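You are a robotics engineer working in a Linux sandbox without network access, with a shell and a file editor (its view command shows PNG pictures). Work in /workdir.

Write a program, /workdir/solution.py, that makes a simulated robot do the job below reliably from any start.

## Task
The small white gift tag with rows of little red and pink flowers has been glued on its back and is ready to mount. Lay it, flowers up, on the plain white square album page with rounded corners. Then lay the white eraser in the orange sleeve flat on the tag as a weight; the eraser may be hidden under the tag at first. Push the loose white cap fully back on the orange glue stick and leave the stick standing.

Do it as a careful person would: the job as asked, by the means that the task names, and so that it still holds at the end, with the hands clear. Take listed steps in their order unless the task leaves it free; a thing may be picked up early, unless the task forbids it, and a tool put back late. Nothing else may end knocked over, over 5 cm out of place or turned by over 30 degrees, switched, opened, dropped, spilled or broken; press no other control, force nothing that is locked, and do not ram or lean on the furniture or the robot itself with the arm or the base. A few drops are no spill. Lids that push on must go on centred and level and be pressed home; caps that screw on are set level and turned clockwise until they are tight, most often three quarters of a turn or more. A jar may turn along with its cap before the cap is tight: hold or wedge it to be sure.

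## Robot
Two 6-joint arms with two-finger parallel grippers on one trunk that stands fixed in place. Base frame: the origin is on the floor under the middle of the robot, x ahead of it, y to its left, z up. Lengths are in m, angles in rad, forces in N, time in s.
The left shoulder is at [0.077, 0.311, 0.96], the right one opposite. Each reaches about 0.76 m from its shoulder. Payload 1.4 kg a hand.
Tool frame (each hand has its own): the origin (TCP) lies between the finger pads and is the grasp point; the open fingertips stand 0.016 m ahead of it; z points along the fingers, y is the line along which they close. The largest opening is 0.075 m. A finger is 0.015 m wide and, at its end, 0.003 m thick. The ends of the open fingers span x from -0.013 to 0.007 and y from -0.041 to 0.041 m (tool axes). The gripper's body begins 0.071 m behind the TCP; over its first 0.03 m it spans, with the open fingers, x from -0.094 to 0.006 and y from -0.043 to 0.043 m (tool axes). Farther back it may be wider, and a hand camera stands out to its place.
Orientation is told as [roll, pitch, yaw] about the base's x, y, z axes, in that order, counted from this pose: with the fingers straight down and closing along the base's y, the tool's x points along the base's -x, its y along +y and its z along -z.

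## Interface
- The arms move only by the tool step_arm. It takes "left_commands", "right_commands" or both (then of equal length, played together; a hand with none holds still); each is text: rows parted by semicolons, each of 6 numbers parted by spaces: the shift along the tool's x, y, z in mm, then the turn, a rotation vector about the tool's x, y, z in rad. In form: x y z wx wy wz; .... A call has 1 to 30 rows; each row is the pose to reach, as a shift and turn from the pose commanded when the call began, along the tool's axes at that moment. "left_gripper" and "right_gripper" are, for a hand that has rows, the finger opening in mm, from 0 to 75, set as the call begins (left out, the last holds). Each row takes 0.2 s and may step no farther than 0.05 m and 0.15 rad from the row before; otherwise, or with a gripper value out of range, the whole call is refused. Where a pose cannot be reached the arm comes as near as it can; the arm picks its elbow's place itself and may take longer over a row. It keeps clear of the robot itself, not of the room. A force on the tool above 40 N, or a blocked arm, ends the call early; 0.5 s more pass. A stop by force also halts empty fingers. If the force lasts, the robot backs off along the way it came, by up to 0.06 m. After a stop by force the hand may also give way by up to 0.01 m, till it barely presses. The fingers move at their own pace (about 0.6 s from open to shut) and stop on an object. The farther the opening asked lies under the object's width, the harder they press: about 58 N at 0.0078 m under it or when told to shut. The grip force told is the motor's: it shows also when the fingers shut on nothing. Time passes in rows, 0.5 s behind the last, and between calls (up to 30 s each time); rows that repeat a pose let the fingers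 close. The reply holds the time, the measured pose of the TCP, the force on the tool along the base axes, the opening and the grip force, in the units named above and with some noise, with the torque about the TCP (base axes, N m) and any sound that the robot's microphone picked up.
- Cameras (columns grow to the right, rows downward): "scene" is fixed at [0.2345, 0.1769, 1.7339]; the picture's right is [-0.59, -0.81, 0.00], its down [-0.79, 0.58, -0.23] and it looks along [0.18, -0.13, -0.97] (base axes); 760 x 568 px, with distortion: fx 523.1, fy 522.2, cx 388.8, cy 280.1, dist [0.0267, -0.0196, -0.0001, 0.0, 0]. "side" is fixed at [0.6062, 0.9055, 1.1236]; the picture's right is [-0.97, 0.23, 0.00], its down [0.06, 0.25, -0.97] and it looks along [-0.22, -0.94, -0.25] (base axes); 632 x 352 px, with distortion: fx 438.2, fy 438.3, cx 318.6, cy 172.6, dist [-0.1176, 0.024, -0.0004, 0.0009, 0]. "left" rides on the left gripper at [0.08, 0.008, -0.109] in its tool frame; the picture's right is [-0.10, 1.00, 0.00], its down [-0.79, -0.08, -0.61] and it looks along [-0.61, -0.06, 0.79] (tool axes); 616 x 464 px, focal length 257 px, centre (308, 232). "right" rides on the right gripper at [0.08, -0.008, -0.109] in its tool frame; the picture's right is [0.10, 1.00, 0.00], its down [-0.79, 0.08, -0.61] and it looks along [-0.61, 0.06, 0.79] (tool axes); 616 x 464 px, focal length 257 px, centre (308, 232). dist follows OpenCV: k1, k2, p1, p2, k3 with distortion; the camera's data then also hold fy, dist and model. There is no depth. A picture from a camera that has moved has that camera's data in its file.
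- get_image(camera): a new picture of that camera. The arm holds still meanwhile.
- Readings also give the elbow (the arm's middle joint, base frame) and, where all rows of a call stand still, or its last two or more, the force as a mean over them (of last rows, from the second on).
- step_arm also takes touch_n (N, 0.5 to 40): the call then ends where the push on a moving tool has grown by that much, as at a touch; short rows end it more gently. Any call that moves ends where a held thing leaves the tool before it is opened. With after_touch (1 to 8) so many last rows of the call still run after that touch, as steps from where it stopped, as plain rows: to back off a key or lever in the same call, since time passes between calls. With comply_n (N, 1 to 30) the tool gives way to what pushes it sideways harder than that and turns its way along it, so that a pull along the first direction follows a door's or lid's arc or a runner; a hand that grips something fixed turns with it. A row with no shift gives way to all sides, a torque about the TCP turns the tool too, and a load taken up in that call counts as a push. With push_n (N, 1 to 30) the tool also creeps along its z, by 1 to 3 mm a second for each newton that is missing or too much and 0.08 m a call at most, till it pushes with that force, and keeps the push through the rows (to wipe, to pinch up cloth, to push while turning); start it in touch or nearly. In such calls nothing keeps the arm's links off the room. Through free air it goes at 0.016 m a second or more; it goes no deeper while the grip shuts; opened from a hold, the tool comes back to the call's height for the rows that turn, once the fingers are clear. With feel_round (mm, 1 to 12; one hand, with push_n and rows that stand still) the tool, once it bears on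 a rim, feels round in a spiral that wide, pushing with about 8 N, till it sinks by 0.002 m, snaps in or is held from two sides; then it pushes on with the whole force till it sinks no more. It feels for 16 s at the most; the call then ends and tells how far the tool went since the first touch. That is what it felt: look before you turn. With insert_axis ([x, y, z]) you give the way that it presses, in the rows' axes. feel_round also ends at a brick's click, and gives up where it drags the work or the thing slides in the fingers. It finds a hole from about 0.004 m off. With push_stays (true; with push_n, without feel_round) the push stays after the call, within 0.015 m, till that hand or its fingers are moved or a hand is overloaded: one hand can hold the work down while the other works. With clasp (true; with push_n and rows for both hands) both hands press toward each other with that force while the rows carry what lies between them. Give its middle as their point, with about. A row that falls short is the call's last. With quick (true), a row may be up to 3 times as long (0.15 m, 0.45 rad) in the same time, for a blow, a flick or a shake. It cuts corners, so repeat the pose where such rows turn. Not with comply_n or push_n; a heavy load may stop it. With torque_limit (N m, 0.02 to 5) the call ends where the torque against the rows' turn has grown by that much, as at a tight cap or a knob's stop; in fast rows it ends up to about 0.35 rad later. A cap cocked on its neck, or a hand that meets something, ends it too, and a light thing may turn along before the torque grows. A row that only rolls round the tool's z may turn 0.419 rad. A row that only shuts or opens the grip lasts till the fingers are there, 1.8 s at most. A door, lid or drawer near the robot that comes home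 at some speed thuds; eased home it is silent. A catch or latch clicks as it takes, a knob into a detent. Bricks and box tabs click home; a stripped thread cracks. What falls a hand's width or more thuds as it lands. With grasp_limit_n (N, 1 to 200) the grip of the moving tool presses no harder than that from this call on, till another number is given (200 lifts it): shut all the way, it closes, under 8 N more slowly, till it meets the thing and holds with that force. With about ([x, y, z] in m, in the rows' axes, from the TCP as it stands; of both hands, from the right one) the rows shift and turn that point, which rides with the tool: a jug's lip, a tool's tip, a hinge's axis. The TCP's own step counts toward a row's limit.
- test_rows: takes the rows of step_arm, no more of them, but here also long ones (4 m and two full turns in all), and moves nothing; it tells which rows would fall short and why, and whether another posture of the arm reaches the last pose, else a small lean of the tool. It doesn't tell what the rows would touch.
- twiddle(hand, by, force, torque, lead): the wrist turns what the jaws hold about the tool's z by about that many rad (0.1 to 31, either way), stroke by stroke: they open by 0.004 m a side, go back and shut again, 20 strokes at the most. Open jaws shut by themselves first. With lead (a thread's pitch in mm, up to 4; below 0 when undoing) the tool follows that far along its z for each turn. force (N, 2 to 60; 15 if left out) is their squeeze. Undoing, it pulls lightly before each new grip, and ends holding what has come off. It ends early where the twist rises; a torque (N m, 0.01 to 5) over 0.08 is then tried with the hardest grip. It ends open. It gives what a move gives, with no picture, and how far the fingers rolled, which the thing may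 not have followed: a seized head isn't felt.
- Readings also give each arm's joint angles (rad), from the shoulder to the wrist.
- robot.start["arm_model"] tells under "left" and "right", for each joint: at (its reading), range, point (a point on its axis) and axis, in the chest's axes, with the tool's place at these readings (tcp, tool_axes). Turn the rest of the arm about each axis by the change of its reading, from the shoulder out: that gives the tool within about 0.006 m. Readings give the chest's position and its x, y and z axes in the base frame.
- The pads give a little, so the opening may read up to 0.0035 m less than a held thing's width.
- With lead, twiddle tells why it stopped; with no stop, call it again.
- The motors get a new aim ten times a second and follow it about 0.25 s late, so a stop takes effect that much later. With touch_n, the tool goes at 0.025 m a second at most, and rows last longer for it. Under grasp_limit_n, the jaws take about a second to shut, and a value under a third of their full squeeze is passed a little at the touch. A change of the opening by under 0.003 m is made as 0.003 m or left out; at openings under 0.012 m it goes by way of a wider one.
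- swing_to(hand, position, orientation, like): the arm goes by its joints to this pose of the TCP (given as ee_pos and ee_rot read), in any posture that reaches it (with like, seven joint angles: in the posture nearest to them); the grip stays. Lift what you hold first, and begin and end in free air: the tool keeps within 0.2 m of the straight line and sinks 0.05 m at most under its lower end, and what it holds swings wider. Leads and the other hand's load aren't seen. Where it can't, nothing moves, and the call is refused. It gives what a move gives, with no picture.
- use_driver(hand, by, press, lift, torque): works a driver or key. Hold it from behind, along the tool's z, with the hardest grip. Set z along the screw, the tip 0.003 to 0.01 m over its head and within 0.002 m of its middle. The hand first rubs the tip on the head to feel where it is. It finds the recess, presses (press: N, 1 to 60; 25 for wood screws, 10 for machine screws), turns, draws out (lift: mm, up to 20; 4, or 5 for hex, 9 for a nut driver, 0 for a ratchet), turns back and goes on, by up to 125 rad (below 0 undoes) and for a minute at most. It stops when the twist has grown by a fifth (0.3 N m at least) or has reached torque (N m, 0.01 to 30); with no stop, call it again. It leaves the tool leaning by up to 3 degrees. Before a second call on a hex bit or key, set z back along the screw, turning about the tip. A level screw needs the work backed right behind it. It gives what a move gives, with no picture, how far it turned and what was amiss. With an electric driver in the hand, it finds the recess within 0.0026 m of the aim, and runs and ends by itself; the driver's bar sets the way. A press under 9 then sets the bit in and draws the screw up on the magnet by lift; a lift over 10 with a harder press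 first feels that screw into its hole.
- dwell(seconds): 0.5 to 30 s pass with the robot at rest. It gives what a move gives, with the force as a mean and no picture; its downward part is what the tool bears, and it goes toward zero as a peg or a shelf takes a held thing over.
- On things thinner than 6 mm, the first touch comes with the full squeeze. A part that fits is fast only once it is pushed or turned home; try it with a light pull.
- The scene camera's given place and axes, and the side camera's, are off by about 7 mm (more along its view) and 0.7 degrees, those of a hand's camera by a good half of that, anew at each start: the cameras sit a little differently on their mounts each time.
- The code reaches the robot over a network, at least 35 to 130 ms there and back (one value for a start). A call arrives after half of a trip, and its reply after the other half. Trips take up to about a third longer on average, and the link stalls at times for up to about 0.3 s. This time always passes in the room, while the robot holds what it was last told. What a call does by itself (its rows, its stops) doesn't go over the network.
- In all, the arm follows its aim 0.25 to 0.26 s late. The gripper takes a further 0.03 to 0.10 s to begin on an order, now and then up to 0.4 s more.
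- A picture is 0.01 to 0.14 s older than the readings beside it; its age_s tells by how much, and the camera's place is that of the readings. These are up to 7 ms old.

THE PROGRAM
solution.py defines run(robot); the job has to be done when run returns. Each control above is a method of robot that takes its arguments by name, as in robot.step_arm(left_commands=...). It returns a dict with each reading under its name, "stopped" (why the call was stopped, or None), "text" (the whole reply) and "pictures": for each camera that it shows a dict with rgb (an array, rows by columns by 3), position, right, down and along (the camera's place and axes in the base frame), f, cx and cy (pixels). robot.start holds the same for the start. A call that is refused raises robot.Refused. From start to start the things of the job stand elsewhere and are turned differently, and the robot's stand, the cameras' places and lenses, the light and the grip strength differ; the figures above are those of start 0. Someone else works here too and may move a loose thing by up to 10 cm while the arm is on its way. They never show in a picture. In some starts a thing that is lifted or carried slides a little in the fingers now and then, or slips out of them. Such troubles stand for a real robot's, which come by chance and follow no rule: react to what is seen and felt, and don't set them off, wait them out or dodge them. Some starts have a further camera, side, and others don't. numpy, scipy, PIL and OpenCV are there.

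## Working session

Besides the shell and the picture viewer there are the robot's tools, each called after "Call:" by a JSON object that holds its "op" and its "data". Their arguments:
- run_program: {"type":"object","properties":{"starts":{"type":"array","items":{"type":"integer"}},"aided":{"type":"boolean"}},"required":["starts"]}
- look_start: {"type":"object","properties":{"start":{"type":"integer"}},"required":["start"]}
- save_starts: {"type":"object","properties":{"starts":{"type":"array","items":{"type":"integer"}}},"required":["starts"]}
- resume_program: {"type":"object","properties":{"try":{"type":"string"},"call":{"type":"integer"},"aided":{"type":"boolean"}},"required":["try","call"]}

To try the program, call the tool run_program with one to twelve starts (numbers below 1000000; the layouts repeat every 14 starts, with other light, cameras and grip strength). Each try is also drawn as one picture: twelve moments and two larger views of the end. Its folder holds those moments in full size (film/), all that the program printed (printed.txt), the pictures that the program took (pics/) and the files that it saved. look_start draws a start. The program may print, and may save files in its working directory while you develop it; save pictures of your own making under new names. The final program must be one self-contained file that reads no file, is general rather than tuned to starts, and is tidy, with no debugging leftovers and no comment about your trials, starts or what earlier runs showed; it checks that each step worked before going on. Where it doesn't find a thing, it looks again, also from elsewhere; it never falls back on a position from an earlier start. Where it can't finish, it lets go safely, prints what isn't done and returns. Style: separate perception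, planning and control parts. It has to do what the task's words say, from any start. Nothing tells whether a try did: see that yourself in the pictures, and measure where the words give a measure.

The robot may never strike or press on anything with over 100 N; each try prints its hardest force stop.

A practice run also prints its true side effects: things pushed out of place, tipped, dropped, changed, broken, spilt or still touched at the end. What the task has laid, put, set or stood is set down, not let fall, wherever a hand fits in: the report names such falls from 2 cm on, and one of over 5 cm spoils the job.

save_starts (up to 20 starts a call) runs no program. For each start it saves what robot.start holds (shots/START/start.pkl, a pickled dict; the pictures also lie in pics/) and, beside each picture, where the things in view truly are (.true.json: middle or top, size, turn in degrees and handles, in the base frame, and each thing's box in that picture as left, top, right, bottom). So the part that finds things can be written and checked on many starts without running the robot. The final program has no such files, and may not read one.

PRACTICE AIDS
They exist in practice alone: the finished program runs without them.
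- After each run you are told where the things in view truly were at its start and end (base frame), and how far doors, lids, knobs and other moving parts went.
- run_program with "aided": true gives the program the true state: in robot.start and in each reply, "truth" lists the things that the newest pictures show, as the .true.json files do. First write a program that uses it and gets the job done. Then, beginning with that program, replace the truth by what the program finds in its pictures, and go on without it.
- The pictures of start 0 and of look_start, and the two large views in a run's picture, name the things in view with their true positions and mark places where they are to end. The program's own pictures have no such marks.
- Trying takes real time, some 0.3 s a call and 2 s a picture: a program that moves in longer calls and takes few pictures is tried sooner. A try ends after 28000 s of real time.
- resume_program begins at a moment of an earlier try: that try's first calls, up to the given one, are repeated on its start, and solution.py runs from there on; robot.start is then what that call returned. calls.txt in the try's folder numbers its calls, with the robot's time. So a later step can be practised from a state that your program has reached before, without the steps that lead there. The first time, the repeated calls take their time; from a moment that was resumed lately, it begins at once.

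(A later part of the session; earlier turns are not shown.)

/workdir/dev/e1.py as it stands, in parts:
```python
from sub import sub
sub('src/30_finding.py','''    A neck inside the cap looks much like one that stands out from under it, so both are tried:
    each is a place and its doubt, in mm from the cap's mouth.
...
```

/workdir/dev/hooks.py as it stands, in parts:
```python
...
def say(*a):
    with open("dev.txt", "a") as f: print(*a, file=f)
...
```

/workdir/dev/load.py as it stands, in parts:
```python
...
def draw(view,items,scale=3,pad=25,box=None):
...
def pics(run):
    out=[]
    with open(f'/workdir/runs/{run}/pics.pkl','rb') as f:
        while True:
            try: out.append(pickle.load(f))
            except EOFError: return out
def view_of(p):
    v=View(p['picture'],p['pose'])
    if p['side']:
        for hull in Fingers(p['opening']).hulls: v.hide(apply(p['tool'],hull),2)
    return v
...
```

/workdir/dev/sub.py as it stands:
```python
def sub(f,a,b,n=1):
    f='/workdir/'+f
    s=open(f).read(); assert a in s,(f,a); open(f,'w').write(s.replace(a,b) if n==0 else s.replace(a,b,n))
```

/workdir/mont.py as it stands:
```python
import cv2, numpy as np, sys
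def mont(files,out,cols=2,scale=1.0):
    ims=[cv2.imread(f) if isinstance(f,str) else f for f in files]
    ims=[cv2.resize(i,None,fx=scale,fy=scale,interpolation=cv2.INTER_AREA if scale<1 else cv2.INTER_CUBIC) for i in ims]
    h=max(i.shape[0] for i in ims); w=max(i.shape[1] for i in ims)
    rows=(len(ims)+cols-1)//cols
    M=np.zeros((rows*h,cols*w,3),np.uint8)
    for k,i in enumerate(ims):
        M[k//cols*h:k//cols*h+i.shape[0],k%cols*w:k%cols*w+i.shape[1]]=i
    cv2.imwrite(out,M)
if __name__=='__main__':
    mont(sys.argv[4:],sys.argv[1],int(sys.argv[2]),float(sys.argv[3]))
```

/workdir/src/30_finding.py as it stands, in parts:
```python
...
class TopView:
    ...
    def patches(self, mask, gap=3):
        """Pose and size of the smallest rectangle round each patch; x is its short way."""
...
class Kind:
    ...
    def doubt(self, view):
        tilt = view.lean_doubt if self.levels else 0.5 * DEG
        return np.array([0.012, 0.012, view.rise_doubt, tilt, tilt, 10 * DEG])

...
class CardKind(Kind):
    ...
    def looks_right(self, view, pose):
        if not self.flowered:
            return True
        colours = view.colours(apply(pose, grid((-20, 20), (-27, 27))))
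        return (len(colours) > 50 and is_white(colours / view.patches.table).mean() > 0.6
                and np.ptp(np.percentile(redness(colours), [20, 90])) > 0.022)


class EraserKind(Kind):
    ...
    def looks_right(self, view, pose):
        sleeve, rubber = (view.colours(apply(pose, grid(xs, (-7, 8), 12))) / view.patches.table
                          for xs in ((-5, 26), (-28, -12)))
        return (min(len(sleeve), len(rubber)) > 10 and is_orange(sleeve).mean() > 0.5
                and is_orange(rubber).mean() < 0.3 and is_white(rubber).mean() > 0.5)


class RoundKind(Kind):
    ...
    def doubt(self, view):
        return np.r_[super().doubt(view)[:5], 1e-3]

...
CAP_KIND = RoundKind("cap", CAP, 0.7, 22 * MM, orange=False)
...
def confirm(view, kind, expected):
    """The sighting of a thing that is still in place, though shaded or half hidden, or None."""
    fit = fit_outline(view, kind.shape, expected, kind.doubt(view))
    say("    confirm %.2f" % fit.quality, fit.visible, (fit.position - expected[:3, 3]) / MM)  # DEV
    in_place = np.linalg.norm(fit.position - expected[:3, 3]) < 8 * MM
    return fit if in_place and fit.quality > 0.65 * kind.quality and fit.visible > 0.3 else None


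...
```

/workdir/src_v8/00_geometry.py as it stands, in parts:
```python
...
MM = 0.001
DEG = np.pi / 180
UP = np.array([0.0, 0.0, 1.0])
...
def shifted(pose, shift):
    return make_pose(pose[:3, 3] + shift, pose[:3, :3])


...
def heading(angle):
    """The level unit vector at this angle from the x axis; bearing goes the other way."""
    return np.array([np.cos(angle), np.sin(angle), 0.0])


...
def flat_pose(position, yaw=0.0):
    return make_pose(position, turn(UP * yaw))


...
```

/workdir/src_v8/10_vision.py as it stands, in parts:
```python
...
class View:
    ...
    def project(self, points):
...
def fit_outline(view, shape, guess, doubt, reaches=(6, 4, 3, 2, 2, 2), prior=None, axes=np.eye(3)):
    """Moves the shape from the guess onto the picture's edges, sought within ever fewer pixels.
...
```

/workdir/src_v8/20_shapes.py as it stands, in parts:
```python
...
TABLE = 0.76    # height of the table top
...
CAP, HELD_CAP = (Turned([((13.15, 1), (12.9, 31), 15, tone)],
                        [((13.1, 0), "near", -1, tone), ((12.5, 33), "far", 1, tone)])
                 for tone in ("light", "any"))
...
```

```bash
cd /workdir/dev && cat > e_cap.py <<'EOF'
from load import *
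ims=[]
for run,k in (('071_start118',21),('072_start286',24),('072_start271',24),('072_start268',21),('072_start275',21)):
    P=pics(run); p=P[k]; v=view_of(p); t=P[k+1]
    cap=flat_pose([*(t['tool']@t['load'])[:2,3],TABLE])
    fit=fit_outline(v,CAP,cap,CAP_KIND.doubt(v))
    print(run,fit.quality,CAP_KIND.looks_right(v,fit.pose),v.patches.table)
    px=v.project(fit.position+15*MM*UP); box=np.r_[px-[50,50],px+[50,50]]
    ims.append(draw(v,[],4,box=box)); ims.append(draw(v,[(CAP,fit.pose)],4,box=box))
mont(ims[0::2]+ims[1::2],'/workdir/v/a.png',5,0.65)
EOF
python3 e_cap.py; cat ../src/20_shapes.py | sed -n 1,110p
```

```text
071_start118 0.5362449498171599 False [101.19  80.32  82.21]
072_start286 0.4546542274360362 False [105.    75.83  75.04]
072_start271 0.6337174226451117 True [128.09 101.32  98.39]
072_start268 0.6605612662082062 True [96.04 77.77 78.81]
072_start275 0.800667014418233 True [105.73  81.6   79.59]

# ======================================================================================
# Perception: the shapes of the things and of the fingers
# ======================================================================================

TABLE = 0.76    # height of the table top


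class Card:
    """A flat sheet round its origin, given by the straight stretches of its edge."""

    def __init__(self, stretches, tone):
        self.edge = Outline()
        self.corners = np.array([[*point, 0.0] for pair in stretches for point in pair]) * MM
        for start, end in zip(self.corners[::2], self.corners[1::2]):
            count = max(3, round(np.linalg.norm(end - start) / (3 * MM)))
            self.edge.line(start, end, np.cross(end - start, UP), count, tone)

    def outline(self, eye):
        return self.edge


def closed(corners):
    """The sides of a polygon."""
    return list(zip(corners, corners[1:] + corners[:1]))


# The tag's x axis points from its edge with the two clipped corners to its plain long edge.
FLOWERS_OFF_CENTRE = 3 * MM
TAG = Card(closed([(25, -34), (25, 34), (-14, 34), (-25, 25), (-25, -25), (-14, -34)]), "red")
PAGE = Card([((40, -33), (40, 33)), ((35, 38), (-35, 38)),
             ((-40, 33), (-40, -33)), ((-35, -38), (35, -38))], "light")
TABLE_EDGE = Card([((0, 150), (0, -150))], "any")    # its x axis points into the table


class Blocks:
    """Boxes along x, each (from, to, width, height, tone) in mm, round an axis at the given height.

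    Orange ones are sleeves: they have no end faces of their own.
    """

    def __init__(self, axis_height, blocks):
        self.axis_height, self.blocks = axis_height, blocks

    def outline(self, eye):
        outline, axes = Outline(), np.eye(3)
        faces = [(k, side * axes[k]) for k in range(3) for side in (1, -1)]
        for start, end, width, height, tone in self.blocks:
            middle = MM * np.array([(start + end) / 2, 0, self.axis_height])
            half = MM * np.array([end - start, width, height]) / 2
            facing = [normal @ (eye - middle) > half[k] and (k > 0 or tone != "orange")
                      for k, normal in faces]
            for (i, front), (j, back) in product(compress(faces, facing),
                                                 compress(faces, np.logical_not(facing))):
                if i != j and (tone == "orange" or max(front[0], back[0]) < 1):
                    centre, along = middle + (front + back) * half, np.cross(front, back) * half
                    count = max(2, round(np.linalg.norm(along) / (1.3 * MM)))
                    outline.line(centre - along, centre + along, front + back, count, tone)
        return outline


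# The eraser's x axis points from its bare end to its sleeve.
SLEEVE = Blocks(6, [(-8.7, 28.5, 22, 12, "orange")])
ERASER = Blocks(6, [*SLEEVE.blocks, (-31.2, -8.7, 21, 10.5, "light")])
# On white paper only the sleeve stands out, and it looks a little slimmer.
SLEEVE_ON_PAPER = Blocks(6, [(-8.7, 28.9, 21.5, 11.4, "orange")])
ERASER_LENGTH = 62 * MM
ERASER_CORNERS = MM * np.array(list(product((-31, 31), (-11, 11), (0, 12))))


class Turned:
    """A round thing whose origin lies on its axis, at its foot by default; measures in mm.

    A wall runs from one (radius, height) to another and has a count of points and a tone. A rim has
    a (radius, height), the side of it that shows, the way out of the thing (1 is up) and a tone.
    """

    def __init__(self, walls, rims, origin=0.0):
        self.walls, self.rims, self.origin = walls, rims, origin

    def outline(self, eye):
        outline, toward, distance = Outline(), bearing(eye), np.hypot(*eye[:2]) / MM
        for low, high, count, tone in self.walls:
            graze = np.arccos(min(low[0] / distance, 0.95))
            for spoke in (heading(toward - graze), heading(toward + graze)):
                ends = [(radius * spoke + height * UP) * MM for radius, height in (low, high)]
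                outline.line(*ends, spoke, count, tone)
        for (radius, height), side, outward, tone in self.rims:
            angles = toward + (np.pi if side == "far" else 0) + np.linspace(-1.15, 1.15, 15)
            outline.arc(radius * MM, height * MM, angles, outward * UP, tone)
        outline.points -= self.origin * UP
        return outline


CAP_RADIUS, CAP_HEIGHT, NECK_TOP = 13.15 * MM, 33.5 * MM, 75.6 * MM
SEATED_DEPTH = 11.6 * MM    # how far the neck reaches into the cap when the cap is home
CAP_HULL = np.array([CAP_RADIUS * heading(angle) + height * UP
                     for angle in np.arange(16) * np.pi / 8 for height in (0, CAP_HEIGHT)])
BODY_WALLS = [((13.7, 0), (13.7, 8), 4, "light"), ((12.5, 11), (12.5, 59), 4, "any"),
              ((12.85, 61.5), (12.85, 64), 3, "light")]
BODY_RIMS = [((13.7, 0), "near", -1, "light"), ((13, 8.9), "near", -1, "not blue"),
             ((12.8, 62.1), "near", 1, "not blue")]
# A standing cap shows against the dark table, a held one against anything.
CAP, HELD_CAP = (Turned([((13.15, 1), (12.9, 31), 15, tone)],
                        [((13.1, 0), "near", -1, tone), ((12.5, 33), "far", 1, tone)])
                 for tone in ("light", "any"))
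STICK = Turned(BODY_WALLS + [((11.4, 67), (11.4, 75), 8, "any")],
               BODY_RIMS + [((11.5, 75.6), "near", -1, "light"), ((11.5, 75.6), "far", 1, "light")])
CAPPED_STICK = Turned(BODY_WALLS + [((13.15, 65), (12.9, 95), 15, "light")],
                      BODY_RIMS + [((12.5, 97), "far", 1, "light")])
```

View /workdir/v/a.png

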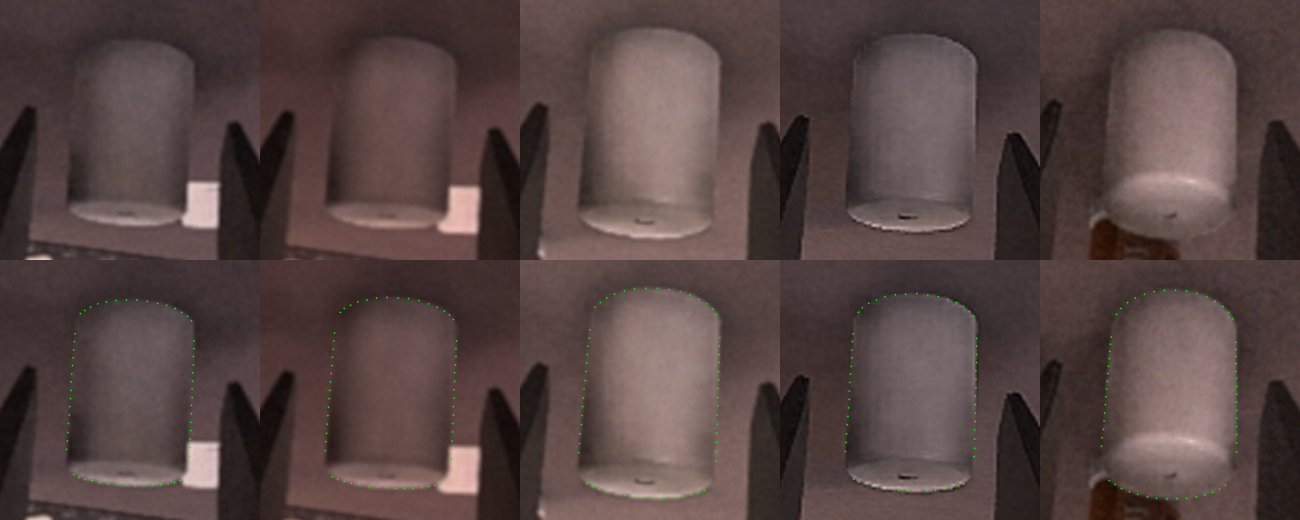

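```bash
cd /workdir/dev && cat > e_cap2.py <<'EOF'
from load import *
import re
rows=[]
for d in sorted(glob.glob('/workdir/runs/06[678]_*')+glob.glob('/workdir/runs/07[0-2]_*')):
    try: P=pics(d.split('/')[-1])
    except Exception: continue
    ks=[k for k,p in enumerate(P) if p['side']=='right' and p['load'] is not None]
    if not ks: continue
    k=ks[0]-1; p=P[k]; v=view_of(p); t=P[k+1]
    cap=flat_pose([*(t['tool']@t['load'])[:2,3],TABLE])
    a=fit_outline(v,CAP,cap,CAP_KIND.doubt(v)); b=fit_outline(v,HELD_CAP,cap,CAP_KIND.doubt(v))
    neg=[]
    for ang in range(0,360,45):
        for r in (0.012,0.02,0.04):
            e=shifted(cap,r*heading(ang*DEG)); f=fit_outline(v,HELD_CAP,e,CAP_KIND.doubt(v))
            if np.linalg.norm(f.position-e[:3,3])<0.008 and f.visible>0.3: neg.append(f.quality)
    rows.append((round(a.quality,2),round(b.quality,2),round(np.linalg.norm(a.position-b.position)*1e3,1),round(max(neg,default=0),2),d[-12:]))
for r in sorted(rows): print(*r)
EOF
python3 e_cap2.py
```

```text
0.45 0.61 0.8 0.26 072_start286
0.48 0.56 0.1 0.31 /066_start93
0.5 0.66 0.8 0.33 072_start300
0.54 0.63 0.4 0.33 071_start118
0.54 0.69 0.5 0.3 072_start314
0.55 0.72 0.5 0.4 072_start272
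0.56 0.66 0.2 0.33 067_start204
0.62 0.73 0.2 0.49 070_start216
0.63 0.75 0.5 0.4 /066_start92
0.63 0.78 0.1 0.47 072_start271
0.66 0.79 0.0 0.46 072_start268
0.67 0.8 0.1 0.54 072_start291
0.68 0.73 0.0 0.44 067_start202
0.68 0.77 0.0 0.44 072_start285
0.69 0.73 0.1 0.35 068_start258
0.7 0.75 0.1 0.46 068_start230
0.72 0.82 0.0 0.61 072_start279
0.73 0.81 0.0 0.44 067_start203
0.74 0.83 0.0 0.3 068_start244
0.74 0.85 0.1 0.59 072_start277
0.75 0.8 0.1 0.4 068_start216
0.75 0.81 0.1 0.27 /066_start90
0.75 0.83 0.0 0.59 067_start209
0.75 0.83 0.1 0.23 068_start212
0.76 0.77 0.0 0.43 067_start207
0.76 0.83 0.0 0.22 068_start214
0.76 0.83 0.0 0.5 /066_start88
0.77 0.81 0.0 0.38 068_start221
0.79 0.82 0.0 0.3 067_start201
0.79 0.82 0.0 0.3 068_start213
0.79 0.83 0.0 0.32 /066_start86
0.8 0.8 0.0 0.34 072_start275
0.8 0.82 0.0 0.3 068_start220
0.8 0.86 0.0 0.45 067_start200
0.81 0.83 0.0 0.34 068_start215
0.81 0.87 0.0 0.55 /066_start95
0.82 0.83 0.0 0.38 068_start222
0.82 0.85 0.0 0.52 /066_start89
0.82 0.86 0.0 0.3 /066_start87
0.82 0.88 0.0 0.36 /066_start97
0.82 0.9 0.0 0.34 067_start208
0.83 0.84 0.0 0.51 067_start206
0.83 0.86 0.0 0.5 072_start289
0.84 0.85 0.0 0.42 067_start205
0.84 0.86 0.0 0.36 067_start210
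0.84 0.86 0.0 0.55 /066_start94
0.85 0.85 0.0 0.51 068_start219
0.85 0.85 0.0 0.53 /066_start91
0.85 0.86 0.0 0.46 /066_start96
0.89 0.91 0.0 0.35 067_start211
```

```bash
cd /workdir/dev && python3 - <<'EOF'
from sub import sub
sub('src/30_finding.py','''    fit = fit_outline(view, kind.shape, expected, kind.doubt(view))
    say("    confirm''','''    shape = HELD_CAP if kind is CAP_KIND else kind.shape
    fit = fit_outline(view, shape, expected, kind.doubt(view))
    say("    confirm''')
sub('src/20_shapes.py','''# A standing cap shows against the dark table, a held one against anything.''','''# A standing cap is lighter than the table; in the shade of the hand it may be darker, too.''')
EOF
cd /workdir; ./mk.sh
```

```text
(no output)
```

Call:
{"op": "run_program", "data": {"starts": [285], "aided": true}}

```text
start 285: the program ran to its end; ended at 142 s after 119 calls; force stops 0; side effects: none; picture: runs/073_start285/film.png
truly, at the start (base frame, m): floral tag middle [0.499, 0.21, 0.772], turned -90.0 degrees; album page middle [0.452, 0.008, 0.76], turned 45.0 degrees; eraser middle [0.5, 0.21, 0.766], turned -90.0 degrees; glue stick middle [0.591, -0.196, 0.803], turned 0.0 degrees; glue stick cap middle [0.44, -0.2, 0.777], turned -90.0 degrees; glue core middle [0.591, -0.196, 0.823], slid to -0.0 (shut 0.0, open 0.012); glue stick knob middle [0.591, -0.196, 0.764], turned to -0.0 degrees (shut 0.0, open 720.0)
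truly, at the end (base frame, m): floral tag middle [0.452, 0.005, 0.761], turned -136.0 degrees; album page middle [0.452, 0.008, 0.76], turned 45.0 degrees; eraser middle [0.449, 0.002, 0.767], turned -135.0 degrees; glue stick middle [0.59, -0.196, 0.803], turned 0.0 degrees; glue stick cap middle [0.59, -0.196, 0.841], turned -97.0 degrees
truly, parts that move: glue core slides from 0 (shut) to 12 (open) mm: -0 at the start, -0 to -0 on the way, -0 at the end; glue stick knob turns from 0 (shut) to 720 (open) degrees: -0 at the start, -0 to -0 on the way, -0 at the end; tag end turns from 0 (shut) to 80 (open) degrees: 0 at the start, 0 to 0 on the way, 0 at the end; clip jaw turns from 0 (shut) to 32 (open) degrees: 2 at the start, 2 to 2 on the way, 2 at the end; tin lid turns from 0 (shut) to 115 (open) degrees: -0 at the start, -0 to -0 on the way, -0 at the end; booklet cover turns from 0 (shut) to 178 (open) degrees: -0 at the start, -0 to -0 on the way, -0 at the end; tag end turns from 0 (shut) to 80 (open) degrees: -0 at the start, -0 to -0 on the way, -0 at the end; tag end turns from 0 (shut) to 80 (open) degrees: 0 at the start, 0 to 0 on the way, 0 at the end
```

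```bash
cd /workdir && grep -h "ridge" -A3 runs/073_start285/dev.txt | cut -c1-150; cat runs/073_start285/res.txt | cut -c1-200
```

```text
    ridge 1.06
    fits floral tag [(0.31, 0.61, 0), (0.21, 0.54, 0), (0.16, 1.0, 0)]
    PIC 5 scene
    fits album page [(0.98, 1.0, 1), (0.77, 1.0, 1), (0.19, 1.0, 1)]
tag on page [-2.18 -4.32] 0 ('true', array([ 0., -3.,  1.]), -136.0, 45.0)
TROUBLE the eraser has moved tag[452,5,761]-136/0 page[452,8,760]45/0 eraser[482,271,766]-84/0 stick[591,-196,803]0/0 cap[440,-200,777]-90/0
  eraser z [-1.34  2.39 29.01] (array([-2.,  2., 29.]),)
  eraser z [-3.25 -1.93 16.75] (array([-3., -3., 17.]),)
  eraser release [-2.39 -4.2   9.1 ]
eraser [-0.03 -1.23  1.14] ('true', array([-3., -3.,  6.]), -135.0, -136.0)
TROUBLE the glue stick has moved tag[452,5,761]-136/0 page[452,8,760]45/0 eraser[449,2,767]-135/0 stick[591,-196,803]0/0 cap[576,-198,863]-94/22
  over neck [  7.34   0.48 -10.37] (array([-15.,  -4.,  60.]),)
  over neck [0.34 0.45 1.25] (array([-9., -2., 49.]),)
  seat [0.33 0.03 1.91] tilt [ 5.95 -0.49  0.  ] z 1.1  ((0.852, 0), 8)
  seat [ 0.21 -0.    8.02] tilt [-1.83 -0.13  0.  ] z 8.6  ((0.845, 3), 0)
  seat [-0.26  0.12 12.8 ] tilt [-0.2  -0.25  0.  ] z 13.5 snap ((0.841, 2), 2)
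  seat [-0.12  0.12 12.66] tilt [-0.3  -0.18  0.  ] z 13.0 snap ((0.841, 1), 1)
  capped 0.74 open 0.51
END tag[452,5,761]-136/0 page[452,8,760]45/0 eraser[449,2,767]-135/0 stick[590,-196,803]0/0 cap[590,-196,841]-97/0
```

Call:
{"op": "run_program", "data": {"starts": [260,261,262,263,264,265,266,267,269,270,273,274], "aided": true}}

```text
start 260: the program ran to its end; ended at 118 s after 108 calls; force stops 0; side effects: none; picture: runs/074_start260/film.png
truly, at the start (base frame, m): floral tag middle [0.549, 0.21, 0.772], turned -90.0 degrees; album page middle [0.571, 0.095, 0.76], turned 118.0 degrees; eraser middle [0.55, 0.21, 0.766], turned -90.0 degrees; glue stick middle [0.464, -0.254, 0.803], turned 128.0 degrees; glue core middle [0.464, -0.254, 0.823], slid to -0.0 (shut 0.0, open 0.012); glue stick knob middle [0.464, -0.254, 0.764], turned to -0.0 degrees (shut 0.0, open 720.0); glue stick cap middle [0.49, -0.2, 0.777], turned -90.0 degrees
truly, at the end (base frame, m): floral tag middle [0.571, 0.099, 0.761], turned -63.0 degrees; album page middle [0.571, 0.095, 0.76], turned 118.0 degrees; eraser middle [0.574, 0.096, 0.767], turned -63.0 degrees; glue stick middle [0.463, -0.254, 0.803], turned 128.0 degrees; glue stick cap middle [0.463, -0.254, 0.841], turned -121.0 degrees; glue core middle [0.463, -0.254, 0.823], slid to -0.0 (shut 0.0, open 0.012); glue stick knob middle [0.463, -0.254, 0.764], turned to -0.0 degrees (shut 0.0, open 720.0)
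truly, parts that move: glue core slides from 0 (shut) to 12 (open) mm: -0 at the start, -0 to -0 on the way, -0 at the end; glue stick knob turns from 0 (shut) to 720 (open) degrees: -0 at the start, -0 to -0 on the way, -0 at the end; tag end turns from 0 (shut) to 80 (open) degrees: 0 at the start, 0 to 0 on the way, 0 at the end; clip jaw turns from 0 (shut) to 32 (open) degrees: 2 at the start, 2 to 2 on the way, 2 at the end; tin lid turns from 0 (shut) to 115 (open) degrees: -0 at the start, -0 to -0 on the way, -0 at the end; booklet cover turns from 0 (shut) to 178 (open) degrees: -0 at the start, -0 to -0 on the way, -0 at the end; tag end turns from 0 (shut) to 80 (open) degrees: 0 at the start, 0 to 0 on the way, 0 at the end; tag end turns from 0 (shut) to 80 (open) degrees: -0 at the start, -0 to -0 on the way, -0 at the end

start 261: the program ran to its end; ended at 124 s after 107 calls; force stops 0; side effects: none; picture: runs/074_start261/film.png
truly, at the start (base frame, m): floral tag middle [0.449, 0.26, 0.772], turned -90.0 degrees; album page middle [0.499, 0.016, 0.76], turned 67.0 degrees; eraser middle [0.45, 0.26, 0.766], turned -90.0 degrees; glue stick middle [0.445, -0.126, 0.803], turned -148.0 degrees; glue core middle [0.445, -0.126, 0.823], slid to -0.0 (shut 0.0, open 0.012); glue stick cap middle [0.39, -0.15, 0.777], turned -90.0 degrees; glue stick knob middle [0.445, -0.126, 0.764], turned to -0.0 degrees (shut 0.0, open 720.0); plain gift tag middle [0.633, 0.465, 0.76], turned 121.0 degrees; tag end middle [0.656, 0.479, 0.76], turned to 0.0 degrees (shut 0.0, open 80.0)
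truly, at the end (base frame, m): floral tag middle [0.501, 0.014, 0.761], turned -115.0 degrees; album page middle [0.499, 0.016, 0.76], turned 67.0 degrees; eraser middle [0.499, 0.011, 0.767], turned -114.0 degrees; glue stick middle [0.443, -0.128, 0.803], turned -147.0 degrees; glue stick cap middle [0.443, -0.128, 0.841], turned -91.0 degrees; glue core middle [0.443, -0.128, 0.823], slid to -0.0 (shut 0.0, open 0.012); plain gift tag middle [0.633, 0.465, 0.76], turned 121.0 degrees; rubber stamp middle [0.65, -0.46, 0.792], turned -80.0 degrees
truly, parts that move: glue core slides from 0 (shut) to 12 (open) mm: -0 at the start, -0 to -0 on the way, -0 at the end; glue stick knob turns from 0 (shut) to 720 (open) degrees: -0 at the start, -0 to -0 on the way, -0 at the end; tag end turns from 0 (shut) to 80 (open) degrees: 0 at the start, 0 to 0 on the way, 0 at the end; tag end turns from 0 (shut) to 80 (open) degrees: 0 at the start, 0 to 0 on the way, 0 at the end; clip jaw turns from 0 (shut) to 32 (open) degrees: 2 at the start, 2 to 2 on the way, 2 at the end; tin lid turns from 0 (shut) to 115 (open) degrees: -0 at the start, -0 to -0 on the way, -0 at the end; booklet cover turns from 0 (shut) to 178 (open) degrees: -0 at the start, -0 to -0 on the way, -0 at the end; tag end turns from 0 (shut) to 80 (open) degrees: -0 at the start, -0 to -0 on the way, -0 at the end

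start 262: the program ran to its end; ended at 133 s after 116 calls; force stops 0; side effects: none; picture: runs/074_start262/film.png
truly, at the start (base frame, m): floral tag middle [0.499, 0.21, 0.772], turned -90.0 degrees; album page middle [0.482, -0.049, 0.76], turned 90.0 degrees; eraser middle [0.5, 0.21, 0.766], turned -90.0 degrees; glue stick middle [0.491, -0.258, 0.803], turned -103.0 degrees; glue core middle [0.491, -0.258, 0.823], slid to -0.0 (shut 0.0, open 0.012); glue stick cap middle [0.44, -0.2, 0.777], turned -90.0 degrees; glue stick knob middle [0.491, -0.258, 0.764], turned to -0.0 degrees (shut 0.0, open 720.0)
truly, at the end (base frame, m): floral tag middle [0.486, -0.046, 0.761], turned -93.0 degrees; album page middle [0.482, -0.049, 0.76], turned 90.0 degrees; eraser middle [0.487, -0.048, 0.767], turned -91.0 degrees; glue stick middle [0.491, -0.258, 0.803], turned -104.0 degrees; glue stick cap middle [0.491, -0.258, 0.841], turned -101.0 degrees; glue stick knob middle [0.491, -0.258, 0.764], turned to -0.0 degrees (shut 0.0, open 720.0)
truly, parts that move: glue core slides from 0 (shut) to 12 (open) mm: -0 at the start, -0 to -0 on the way, -0 at the end; glue stick knob turns from 0 (shut) to 720 (open) degrees: -0 at the start, -0 to -0 on the way, -0 at the end; clip jaw turns from 0 (shut) to 32 (open) degrees: 2 at the start, 2 to 2 on the way, 2 at the end; tag end turns from 0 (shut) to 80 (open) degrees: 0 at the start, 0 to 0 on the way, 0 at the end; tin lid turns from 0 (shut) to 115 (open) degrees: -0 at the start, -0 to -0 on the way, -0 at the end; booklet cover turns from 0 (shut) to 178 (open) degrees: -0 at the start, -0 to -0 on the way, -0 at the end; tag end turns from 0 (shut) to 80 (open) degrees: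 0 at the start, 0 to 0 on the way, 0 at the end; tag end turns from 0 (shut) to 80 (open) degrees: -0 at the start, -0 to -0 on the way, -0 at the end

start 263: the program ran to its end; ended at 144 s after 122 calls; force stops 0; side effects: none; picture: runs/074_start263/film.png
truly, at the start (base frame, m): floral tag middle [0.499, 0.21, 0.772], turned -90.0 degrees; album page middle [0.523, 0.034, 0.76], turned -85.0 degrees; eraser middle [0.5, 0.21, 0.766], turned -90.0 degrees; glue stick middle [0.622, -0.227, 0.803], turned 18.0 degrees; glue stick cap middle [0.44, -0.2, 0.777], turned -90.0 degrees; glue core middle [0.622, -0.227, 0.823], slid to -0.0 (shut 0.0, open 0.012); glue stick knob middle [0.622, -0.227, 0.764], turned to -0.0 degrees (shut 0.0, open 720.0)
truly, at the end (base frame, m): floral tag middle [0.526, 0.035, 0.761], turned -86.0 degrees; album page middle [0.523, 0.034, 0.76], turned -85.0 degrees; eraser middle [0.525, 0.031, 0.767], turned -86.0 degrees; glue stick middle [0.622, -0.227, 0.803], turned 18.0 degrees
truly, parts that move: glue core slides from 0 (shut) to 12 (open) mm: -0 at the start, -0 to -0 on the way, 0 at the end; glue stick knob turns from 0 (shut) to 720 (open) degrees: -0 at the start, -0 to 0.1 on the way, 0.1 at the end; clip jaw turns from 0 (shut) to 32 (open) degrees: 2 at the start, 2 to 2 on the way, 2 at the end; tag end turns from 0 (shut) to 80 (open) degrees: 0 at the start, 0 to 0 on the way, 0 at the end; tin lid turns from 0 (shut) to 115 (open) degrees: -0 at the start, -0 to -0 on the way, -0 at the end; booklet cover turns from 0 (shut) to 178 (open) degrees: -0 at the start, -0 to -0 on the way, -0 at the end; tag end turns from 0 (shut) to 80 (open) degrees: -0 at the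 start, -0 to -0 on the way, -0 at the end; tag end turns from 0 (shut) to 80 (open) degrees: 0 at the start, 0 to 0 on the way, 0 at the end

start 264: the program ran to its end; ended at 145 s after 116 calls; force stops 0; side effects: none; picture: runs/074_start264/film.png
truly, at the start (base frame, m): floral tag middle [0.549, 0.21, 0.772], turned -90.0 degrees; album page middle [0.674, -0.007, 0.76], turned -150.0 degrees; eraser middle [0.55, 0.21, 0.766], turned -90.0 degrees; glue stick middle [0.543, -0.143, 0.803], turned -72.0 degrees; glue stick cap middle [0.49, -0.2, 0.777], turned -90.0 degrees; glue core middle [0.543, -0.143, 0.823], slid to -0.0 (shut 0.0, open 0.012); glue stick knob middle [0.543, -0.143, 0.764], turned to -0.0 degrees (shut 0.0, open 720.0)
truly, at the end (base frame, m): floral tag middle [0.677, -0.009, 0.761], turned -141.0 degrees; album page middle [0.674, -0.007, 0.76], turned -150.0 degrees; eraser middle [0.671, -0.008, 0.767], turned -128.0 degrees; glue stick middle [0.543, -0.143, 0.803], turned -72.0 degrees
truly, parts that move: glue core slides from 0 (shut) to 12 (open) mm: -0 at the start, -0 to -0 on the way, 0 at the end; glue stick knob turns from 0 (shut) to 720 (open) degrees: -0 at the start, -0 to -0 on the way, 0 at the end; clip jaw turns from 0 (shut) to 32 (open) degrees: 2 at the start, 2 to 2 on the way, 2 at the end; tag end turns from 0 (shut) to 80 (open) degrees: 0 at the start, 0 to 0 on the way, 0 at the end; tin lid turns from 0 (shut) to 115 (open) degrees: -0 at the start, -0 to -0 on the way, -0 at the end; booklet cover turns from 0 (shut) to 178 (open) degrees: -0 at the start, -0 to -0 on the way, -0 at the end; tag end turns from 0 (shut) to 80 (open) degrees: -0 at the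 start, -0 to -0 on the way, -0 at the end; tag end turns from 0 (shut) to 80 (open) degrees: 0 at the start, 0 to 0 on the way, 0 at the end

start 265: the program ran to its end; ended at 131 s after 115 calls; force stops 0; side effects: none; picture: runs/074_start265/film.png
truly, at the start (base frame, m): floral tag middle [0.499, 0.21, 0.772], turned -90.0 degrees; album page middle [0.559, 0.062, 0.76], turned -159.0 degrees; eraser middle [0.5, 0.21, 0.766], turned -90.0 degrees; glue stick middle [0.61, -0.207, 0.803], turned -128.0 degrees; glue stick cap middle [0.44, -0.2, 0.777], turned -90.0 degrees; glue core middle [0.61, -0.207, 0.823], slid to -0.0 (shut 0.0, open 0.012); glue stick knob middle [0.61, -0.207, 0.764], turned to -0.0 degrees (shut 0.0, open 720.0)
truly, at the end (base frame, m): floral tag middle [0.56, 0.065, 0.761], turned -69.0 degrees; album page middle [0.559, 0.062, 0.76], turned -159.0 degrees; eraser middle [0.561, 0.063, 0.767], turned -69.0 degrees; glue stick middle [0.61, -0.207, 0.803], turned -128.0 degrees
truly, parts that move: glue core slides from 0 (shut) to 12 (open) mm: -0 at the start, -0 to -0 on the way, -0 at the end; glue stick knob turns from 0 (shut) to 720 (open) degrees: -0 at the start, -0 to -0 on the way, -0 at the end; tag end turns from 0 (shut) to 80 (open) degrees: 0 at the start, 0 to 0 on the way, 0 at the end; clip jaw turns from 0 (shut) to 32 (open) degrees: 2 at the start, 2 to 2 on the way, 2 at the end; tin lid turns from 0 (shut) to 115 (open) degrees: -0 at the start, -0 to -0 on the way, -0 at the end; booklet cover turns from 0 (shut) to 178 (open) degrees: -0 at the start, -0 to -0 on the way, -0 at the end; tag end turns from 0 (shut) to 80 (open) degrees: -0 at the start, -0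 to -0 on the way, -0 at the end; tag end turns from 0 (shut) to 80 (open) degrees: 0 at the start, 0 to 0 on the way, 0 at the end

start 266: the program ran to its end; ended at 134 s after 108 calls; force stops 0; side effects: none; picture: runs/074_start266/film.png
truly, at the start (base frame, m): floral tag middle [0.549, 0.26, 0.772], turned -90.0 degrees; album page middle [0.501, -0.004, 0.76], turned -84.0 degrees; eraser middle [0.55, 0.26, 0.766], turned -90.0 degrees; glue stick middle [0.564, -0.086, 0.803], turned 30.0 degrees; glue stick cap middle [0.49, -0.15, 0.777], turned -90.0 degrees; glue core middle [0.564, -0.086, 0.823], slid to -0.0 (shut 0.0, open 0.012); glue stick knob middle [0.564, -0.086, 0.764], turned to -0.0 degrees (shut 0.0, open 720.0)
truly, at the end (base frame, m): floral tag middle [0.503, -0.004, 0.761], turned -85.0 degrees; album page middle [0.501, -0.004, 0.76], turned -84.0 degrees; eraser middle [0.503, -0.007, 0.767], turned -83.0 degrees; glue stick middle [0.562, -0.086, 0.803], turned 30.0 degrees
truly, parts that move: glue core slides from 0 (shut) to 12 (open) mm: -0 at the start, -0 to -0 on the way, 0 at the end; glue stick knob turns from 0 (shut) to 720 (open) degrees: -0 at the start, -0 to 0.1 on the way, 0.1 at the end; clip jaw turns from 0 (shut) to 32 (open) degrees: 2 at the start, 2 to 2 on the way, 2 at the end; tag end turns from 0 (shut) to 80 (open) degrees: 0 at the start, 0 to 0 on the way, 0 at the end; tin lid turns from 0 (shut) to 115 (open) degrees: -0 at the start, -0 to -0 on the way, -0 at the end; booklet cover turns from 0 (shut) to 178 (open) degrees: -0 at the start, -0 to -0 on the way, -0 at the end; tag end turns from 0 (shut) to 80 (open) degrees: -0 at the start, -0 to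 -0 on the way, -0 at the end; tag end turns from 0 (shut) to 80 (open) degrees: 0 at the start, 0 to 0 on the way, 0 at the end

start 267: the program ran to its end; ended at 121 s after 105 calls; force stops 0; side effects: none; picture: runs/074_start267/film.png
truly, at the start (base frame, m): floral tag middle [0.499, 0.26, 0.772], turned -90.0 degrees; album page middle [0.464, -0.014, 0.76], turned -2.0 degrees; eraser middle [0.5, 0.26, 0.766], turned -90.0 degrees; glue stick middle [0.477, -0.237, 0.803], turned -41.0 degrees; glue stick cap middle [0.44, -0.15, 0.777], turned -90.0 degrees; glue core middle [0.477, -0.237, 0.823], slid to -0.0 (shut 0.0, open 0.012); glue stick knob middle [0.477, -0.237, 0.764], turned to -0.0 degrees (shut 0.0, open 720.0)
truly, at the end (base frame, m): floral tag middle [0.466, -0.013, 0.761], turned -94.0 degrees; album page middle [0.464, -0.014, 0.76], turned -2.0 degrees; eraser middle [0.465, -0.015, 0.767], turned -92.0 degrees; glue stick middle [0.476, -0.237, 0.803], turned -41.0 degrees; glue stick cap middle [0.476, -0.237, 0.841], turned -105.0 degrees; glue core middle [0.476, -0.237, 0.823], slid to -0.0 (shut 0.0, open 0.012); glue stick knob middle [0.476, -0.237, 0.764], turned to -0.0 degrees (shut 0.0, open 720.0)
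truly, parts that move: glue core slides from 0 (shut) to 12 (open) mm: -0 at the start, -0 to -0 on the way, -0 at the end; glue stick knob turns from 0 (shut) to 720 (open) degrees: -0 at the start, -0 to -0 on the way, -0 at the end; tag end turns from 0 (shut) to 80 (open) degrees: 0 at the start, 0 to 0 on the way, 0 at the end; clip jaw turns from 0 (shut) to 32 (open) degrees: 2 at the start, 2 to 2 on the way, 2 at the end; tin lid turns from 0 (shut) to 115 (open) degrees: -0 at the start, -0 to -0 on the way, -0 at the end; booklet cover turns from 0 (shut) to 178 (open) degrees: -0 at the start, -0 to -0 on the way, -0 at the end; tag end turns from 0 (shut) to 80 (open) degrees: -0 at the start, -0 to -0 on the way, -0 at the end; tag end turns from 0 (shut) to 80 (open) degrees: 0 at the start, 0 to 0 on the way, 0 at the end

start 269: the program ran to its end; ended at 139 s after 120 calls; force stops 0; side effects: none; picture: runs/074_start269/film.png
truly, at the start (base frame, m): floral tag middle [0.499, 0.26, 0.772], turned -90.0 degrees; album page middle [0.531, 0.076, 0.76], turned 136.0 degrees; eraser middle [0.5, 0.26, 0.766], turned -90.0 degrees; glue stick middle [0.544, -0.124, 0.803], turned -104.0 degrees; glue stick cap middle [0.44, -0.15, 0.777], turned -90.0 degrees; glue core middle [0.544, -0.124, 0.823], slid to -0.0 (shut 0.0, open 0.012); glue stick knob middle [0.544, -0.124, 0.764], turned to -0.0 degrees (shut 0.0, open 720.0)
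truly, at the end (base frame, m): floral tag middle [0.532, 0.074, 0.761], turned -136.0 degrees; album page middle [0.531, 0.076, 0.76], turned 136.0 degrees; eraser middle [0.529, 0.072, 0.767], turned -135.0 degrees; glue stick middle [0.542, -0.124, 0.803], turned -103.0 degrees
truly, parts that move: glue core slides from 0 (shut) to 12 (open) mm: -0 at the start, -0 to -0 on the way, -0 at the end; glue stick knob turns from 0 (shut) to 720 (open) degrees: -0 at the start, -0 to 0.1 on the way, -0 at the end; clip jaw turns from 0 (shut) to 32 (open) degrees: 2 at the start, 2 to 2 on the way, 2 at the end; tag end turns from 0 (shut) to 80 (open) degrees: 0 at the start, 0 to 0 on the way, 0 at the end; tin lid turns from 0 (shut) to 115 (open) degrees: -0 at the start, -0 to -0 on the way, -0 at the end; booklet cover turns from 0 (shut) to 178 (open) degrees: -0 at the start, -0 to -0 on the way, -0 at the end; tag end turns from 0 (shut) to 80 (open) degrees: -0 at the start, -0 to -0 on the way, -0 at the end; tag end turns from 0 (shut) to 80 (open) degrees: 0 at the start, 0 to 0 on the way, 0 at the end

start 270: the program ran to its end; ended at 127 s after 110 calls; force stops 0; side effects: none; picture: runs/074_start270/film.png
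truly, at the start (base frame, m): floral tag middle [0.499, 0.21, 0.772], turned -90.0 degrees; album page middle [0.586, -0.077, 0.76], turned -80.0 degrees; eraser middle [0.5, 0.21, 0.766], turned -90.0 degrees; glue stick middle [0.453, -0.326, 0.803], turned -100.0 degrees; glue core middle [0.453, -0.326, 0.823], slid to -0.0 (shut 0.0, open 0.012); glue stick cap middle [0.44, -0.2, 0.777], turned -90.0 degrees; glue stick knob middle [0.453, -0.326, 0.764], turned to -0.0 degrees (shut 0.0, open 720.0); plain gift tag middle [0.683, 0.415, 0.76], turned 121.0 degrees
truly, at the end (base frame, m): floral tag middle [0.587, -0.08, 0.76], turned -149.0 degrees; album page middle [0.586, -0.077, 0.761], turned -80.0 degrees; eraser middle [0.582, -0.079, 0.767], turned -138.0 degrees; glue stick middle [0.45, -0.326, 0.803], turned -99.0 degrees; glue stick cap middle [0.45, -0.326, 0.841], turned -109.0 degrees; glue core middle [0.45, -0.326, 0.823], slid to 0.0 (shut 0.0, open 0.012); glue stick knob middle [0.45, -0.326, 0.764], turned to 0.0 degrees (shut 0.0, open 720.0)
truly, parts that move: glue core slides from 0 (shut) to 12 (open) mm: -0 at the start, -0 to -0 on the way, 0 at the end; glue stick knob turns from 0 (shut) to 720 (open) degrees: -0 at the start, -0 to -0 on the way, 0 at the end; clip jaw turns from 0 (shut) to 32 (open) degrees: 2 at the start, 2 to 2 on the way, 2 at the end; tag end turns from 0 (shut) to 80 (open) degrees: 0 at the start, 0 to 0 on the way, 0 at the end; tin lid turns from 0 (shut) to 115 (open) degrees: -0 at the start, -0 to -0 on the way, -0 at the end; booklet cover turns from 0 (shut) to 178 (open) degrees: -0 at the start, -0 to -0 on the way, -0 at the end; tag end turns from 0 (shut) to 80 (open) degrees: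 -0 at the start, -0 to -0 on the way, -0 at the end; tag end turns from 0 (shut) to 80 (open) degrees: 0 at the start, 0 to 0 on the way, 0 at the end
Not done: laying the eraser on the tag, because the tag no longer shows on the page.

start 273: the program ran to its end; ended at 126 s after 116 calls; force stops 0; side effects: none; picture: runs/074_start273/film.png
truly, at the start (base frame, m): floral tag middle [0.499, 0.21, 0.772], turned -90.0 degrees; album page middle [0.446, 0.028, 0.76], turned 34.0 degrees; eraser middle [0.5, 0.21, 0.766], turned -90.0 degrees; glue stick middle [0.515, -0.344, 0.803], turned -141.0 degrees; glue stick cap middle [0.44, -0.2, 0.777], turned -90.0 degrees; glue core middle [0.515, -0.344, 0.823], slid to -0.0 (shut 0.0, open 0.012); glue stick knob middle [0.515, -0.344, 0.764], turned to -0.0 degrees (shut 0.0, open 720.0); plain gift tag middle [0.683, 0.415, 0.76], turned 121.0 degrees
truly, at the end (base frame, m): floral tag middle [0.447, 0.027, 0.761], turned -146.0 degrees; album page middle [0.446, 0.028, 0.76], turned 34.0 degrees; eraser middle [0.445, 0.024, 0.767], turned -146.0 degrees; glue stick middle [0.513, -0.344, 0.803], turned -141.0 degrees; glue stick cap middle [0.513, -0.344, 0.841], turned -110.0 degrees; glue stick knob middle [0.513, -0.344, 0.764], turned to 0.0 degrees (shut 0.0, open 720.0)
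truly, parts that move: glue core slides from 0 (shut) to 12 (open) mm: -0 at the start, -0 to -0 on the way, 0 at the end; glue stick knob turns from 0 (shut) to 720 (open) degrees: -0 at the start, -0 to -0 on the way, 0 at the end; tag end turns from 0 (shut) to 80 (open) degrees: 0 at the start, 0 to 0 on the way, 0 at the end; clip jaw turns from 0 (shut) to 32 (open) degrees: 2 at the start, 2 to 2 on the way, 2 at the end; tin lid turns from 0 (shut) to 115 (open) degrees: -0 at the start, -0 to -0 on the way, -0 at the end; booklet cover turns from 0 (shut) to 178 (open) degrees: -0 at the start, -0 to -0 on the way, -0 at the end; tag end turns from 0 (shut) to 80 (open) degrees: 0 at the start, 0 to 0 on the way, 0 at the end; tag end turns from 0 (shut) to 80 (open) degrees: -0 at the start, -0 to -0 on the way, -0 at the end

start 274: the program ran to its end; ended at 123 s after 112 calls; force stops 0; side effects: none; picture: runs/074_start274/film.png
truly, at the start (base frame, m): floral tag middle [0.549, 0.21, 0.772], turned -90.0 degrees; album page middle [0.571, 0.095, 0.76], turned 118.0 degrees; eraser middle [0.55, 0.21, 0.766], turned -90.0 degrees; glue stick middle [0.464, -0.254, 0.803], turned 128.0 degrees; glue core middle [0.464, -0.254, 0.823], slid to -0.0 (shut 0.0, open 0.012); glue stick cap middle [0.49, -0.2, 0.777], turned -90.0 degrees; glue stick knob middle [0.464, -0.254, 0.764], turned to -0.0 degrees (shut 0.0, open 720.0)
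truly, at the end (base frame, m): floral tag middle [0.574, 0.1, 0.761], turned -65.0 degrees; album page middle [0.571, 0.095, 0.76], turned 118.0 degrees; eraser middle [0.575, 0.098, 0.767], turned -65.0 degrees; glue stick middle [0.464, -0.254, 0.803], turned 128.0 degrees; glue stick cap middle [0.464, -0.254, 0.841], turned -121.0 degrees; glue core middle [0.464, -0.254, 0.823], slid to 0.0 (shut 0.0, open 0.012); glue stick knob middle [0.464, -0.254, 0.764], turned to 0.0 degrees (shut 0.0, open 720.0)
truly, parts that move: glue core slides from 0 (shut) to 12 (open) mm: -0 at the start, -0 to -0 on the way, 0 at the end; glue stick knob turns from 0 (shut) to 720 (open) degrees: -0 at the start, -0 to -0 on the way, 0 at the end; clip jaw turns from 0 (shut) to 32 (open) degrees: 2 at the start, 2 to 2 on the way, 2 at the end; tag end turns from 0 (shut) to 80 (open) degrees: 0 at the start, 0 to 0 on the way, 0 at the end; tin lid turns from 0 (shut) to 115 (open) degrees: -0 at the start, -0 to -0 on the way, -0 at the end; booklet cover turns from 0 (shut) to 178 (open) degrees: -0 at the start, -0 to -0 on the way, -0 at the end; tag end turns from 0 (shut) to 80 (open) degrees: -0 at the start, -0 to -0 on the way, -0 at the end; tag end turns from 0 (shut) to 80 (open) degrees: -0 at the start, -0 to -0 on the way, -0 at the end
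```

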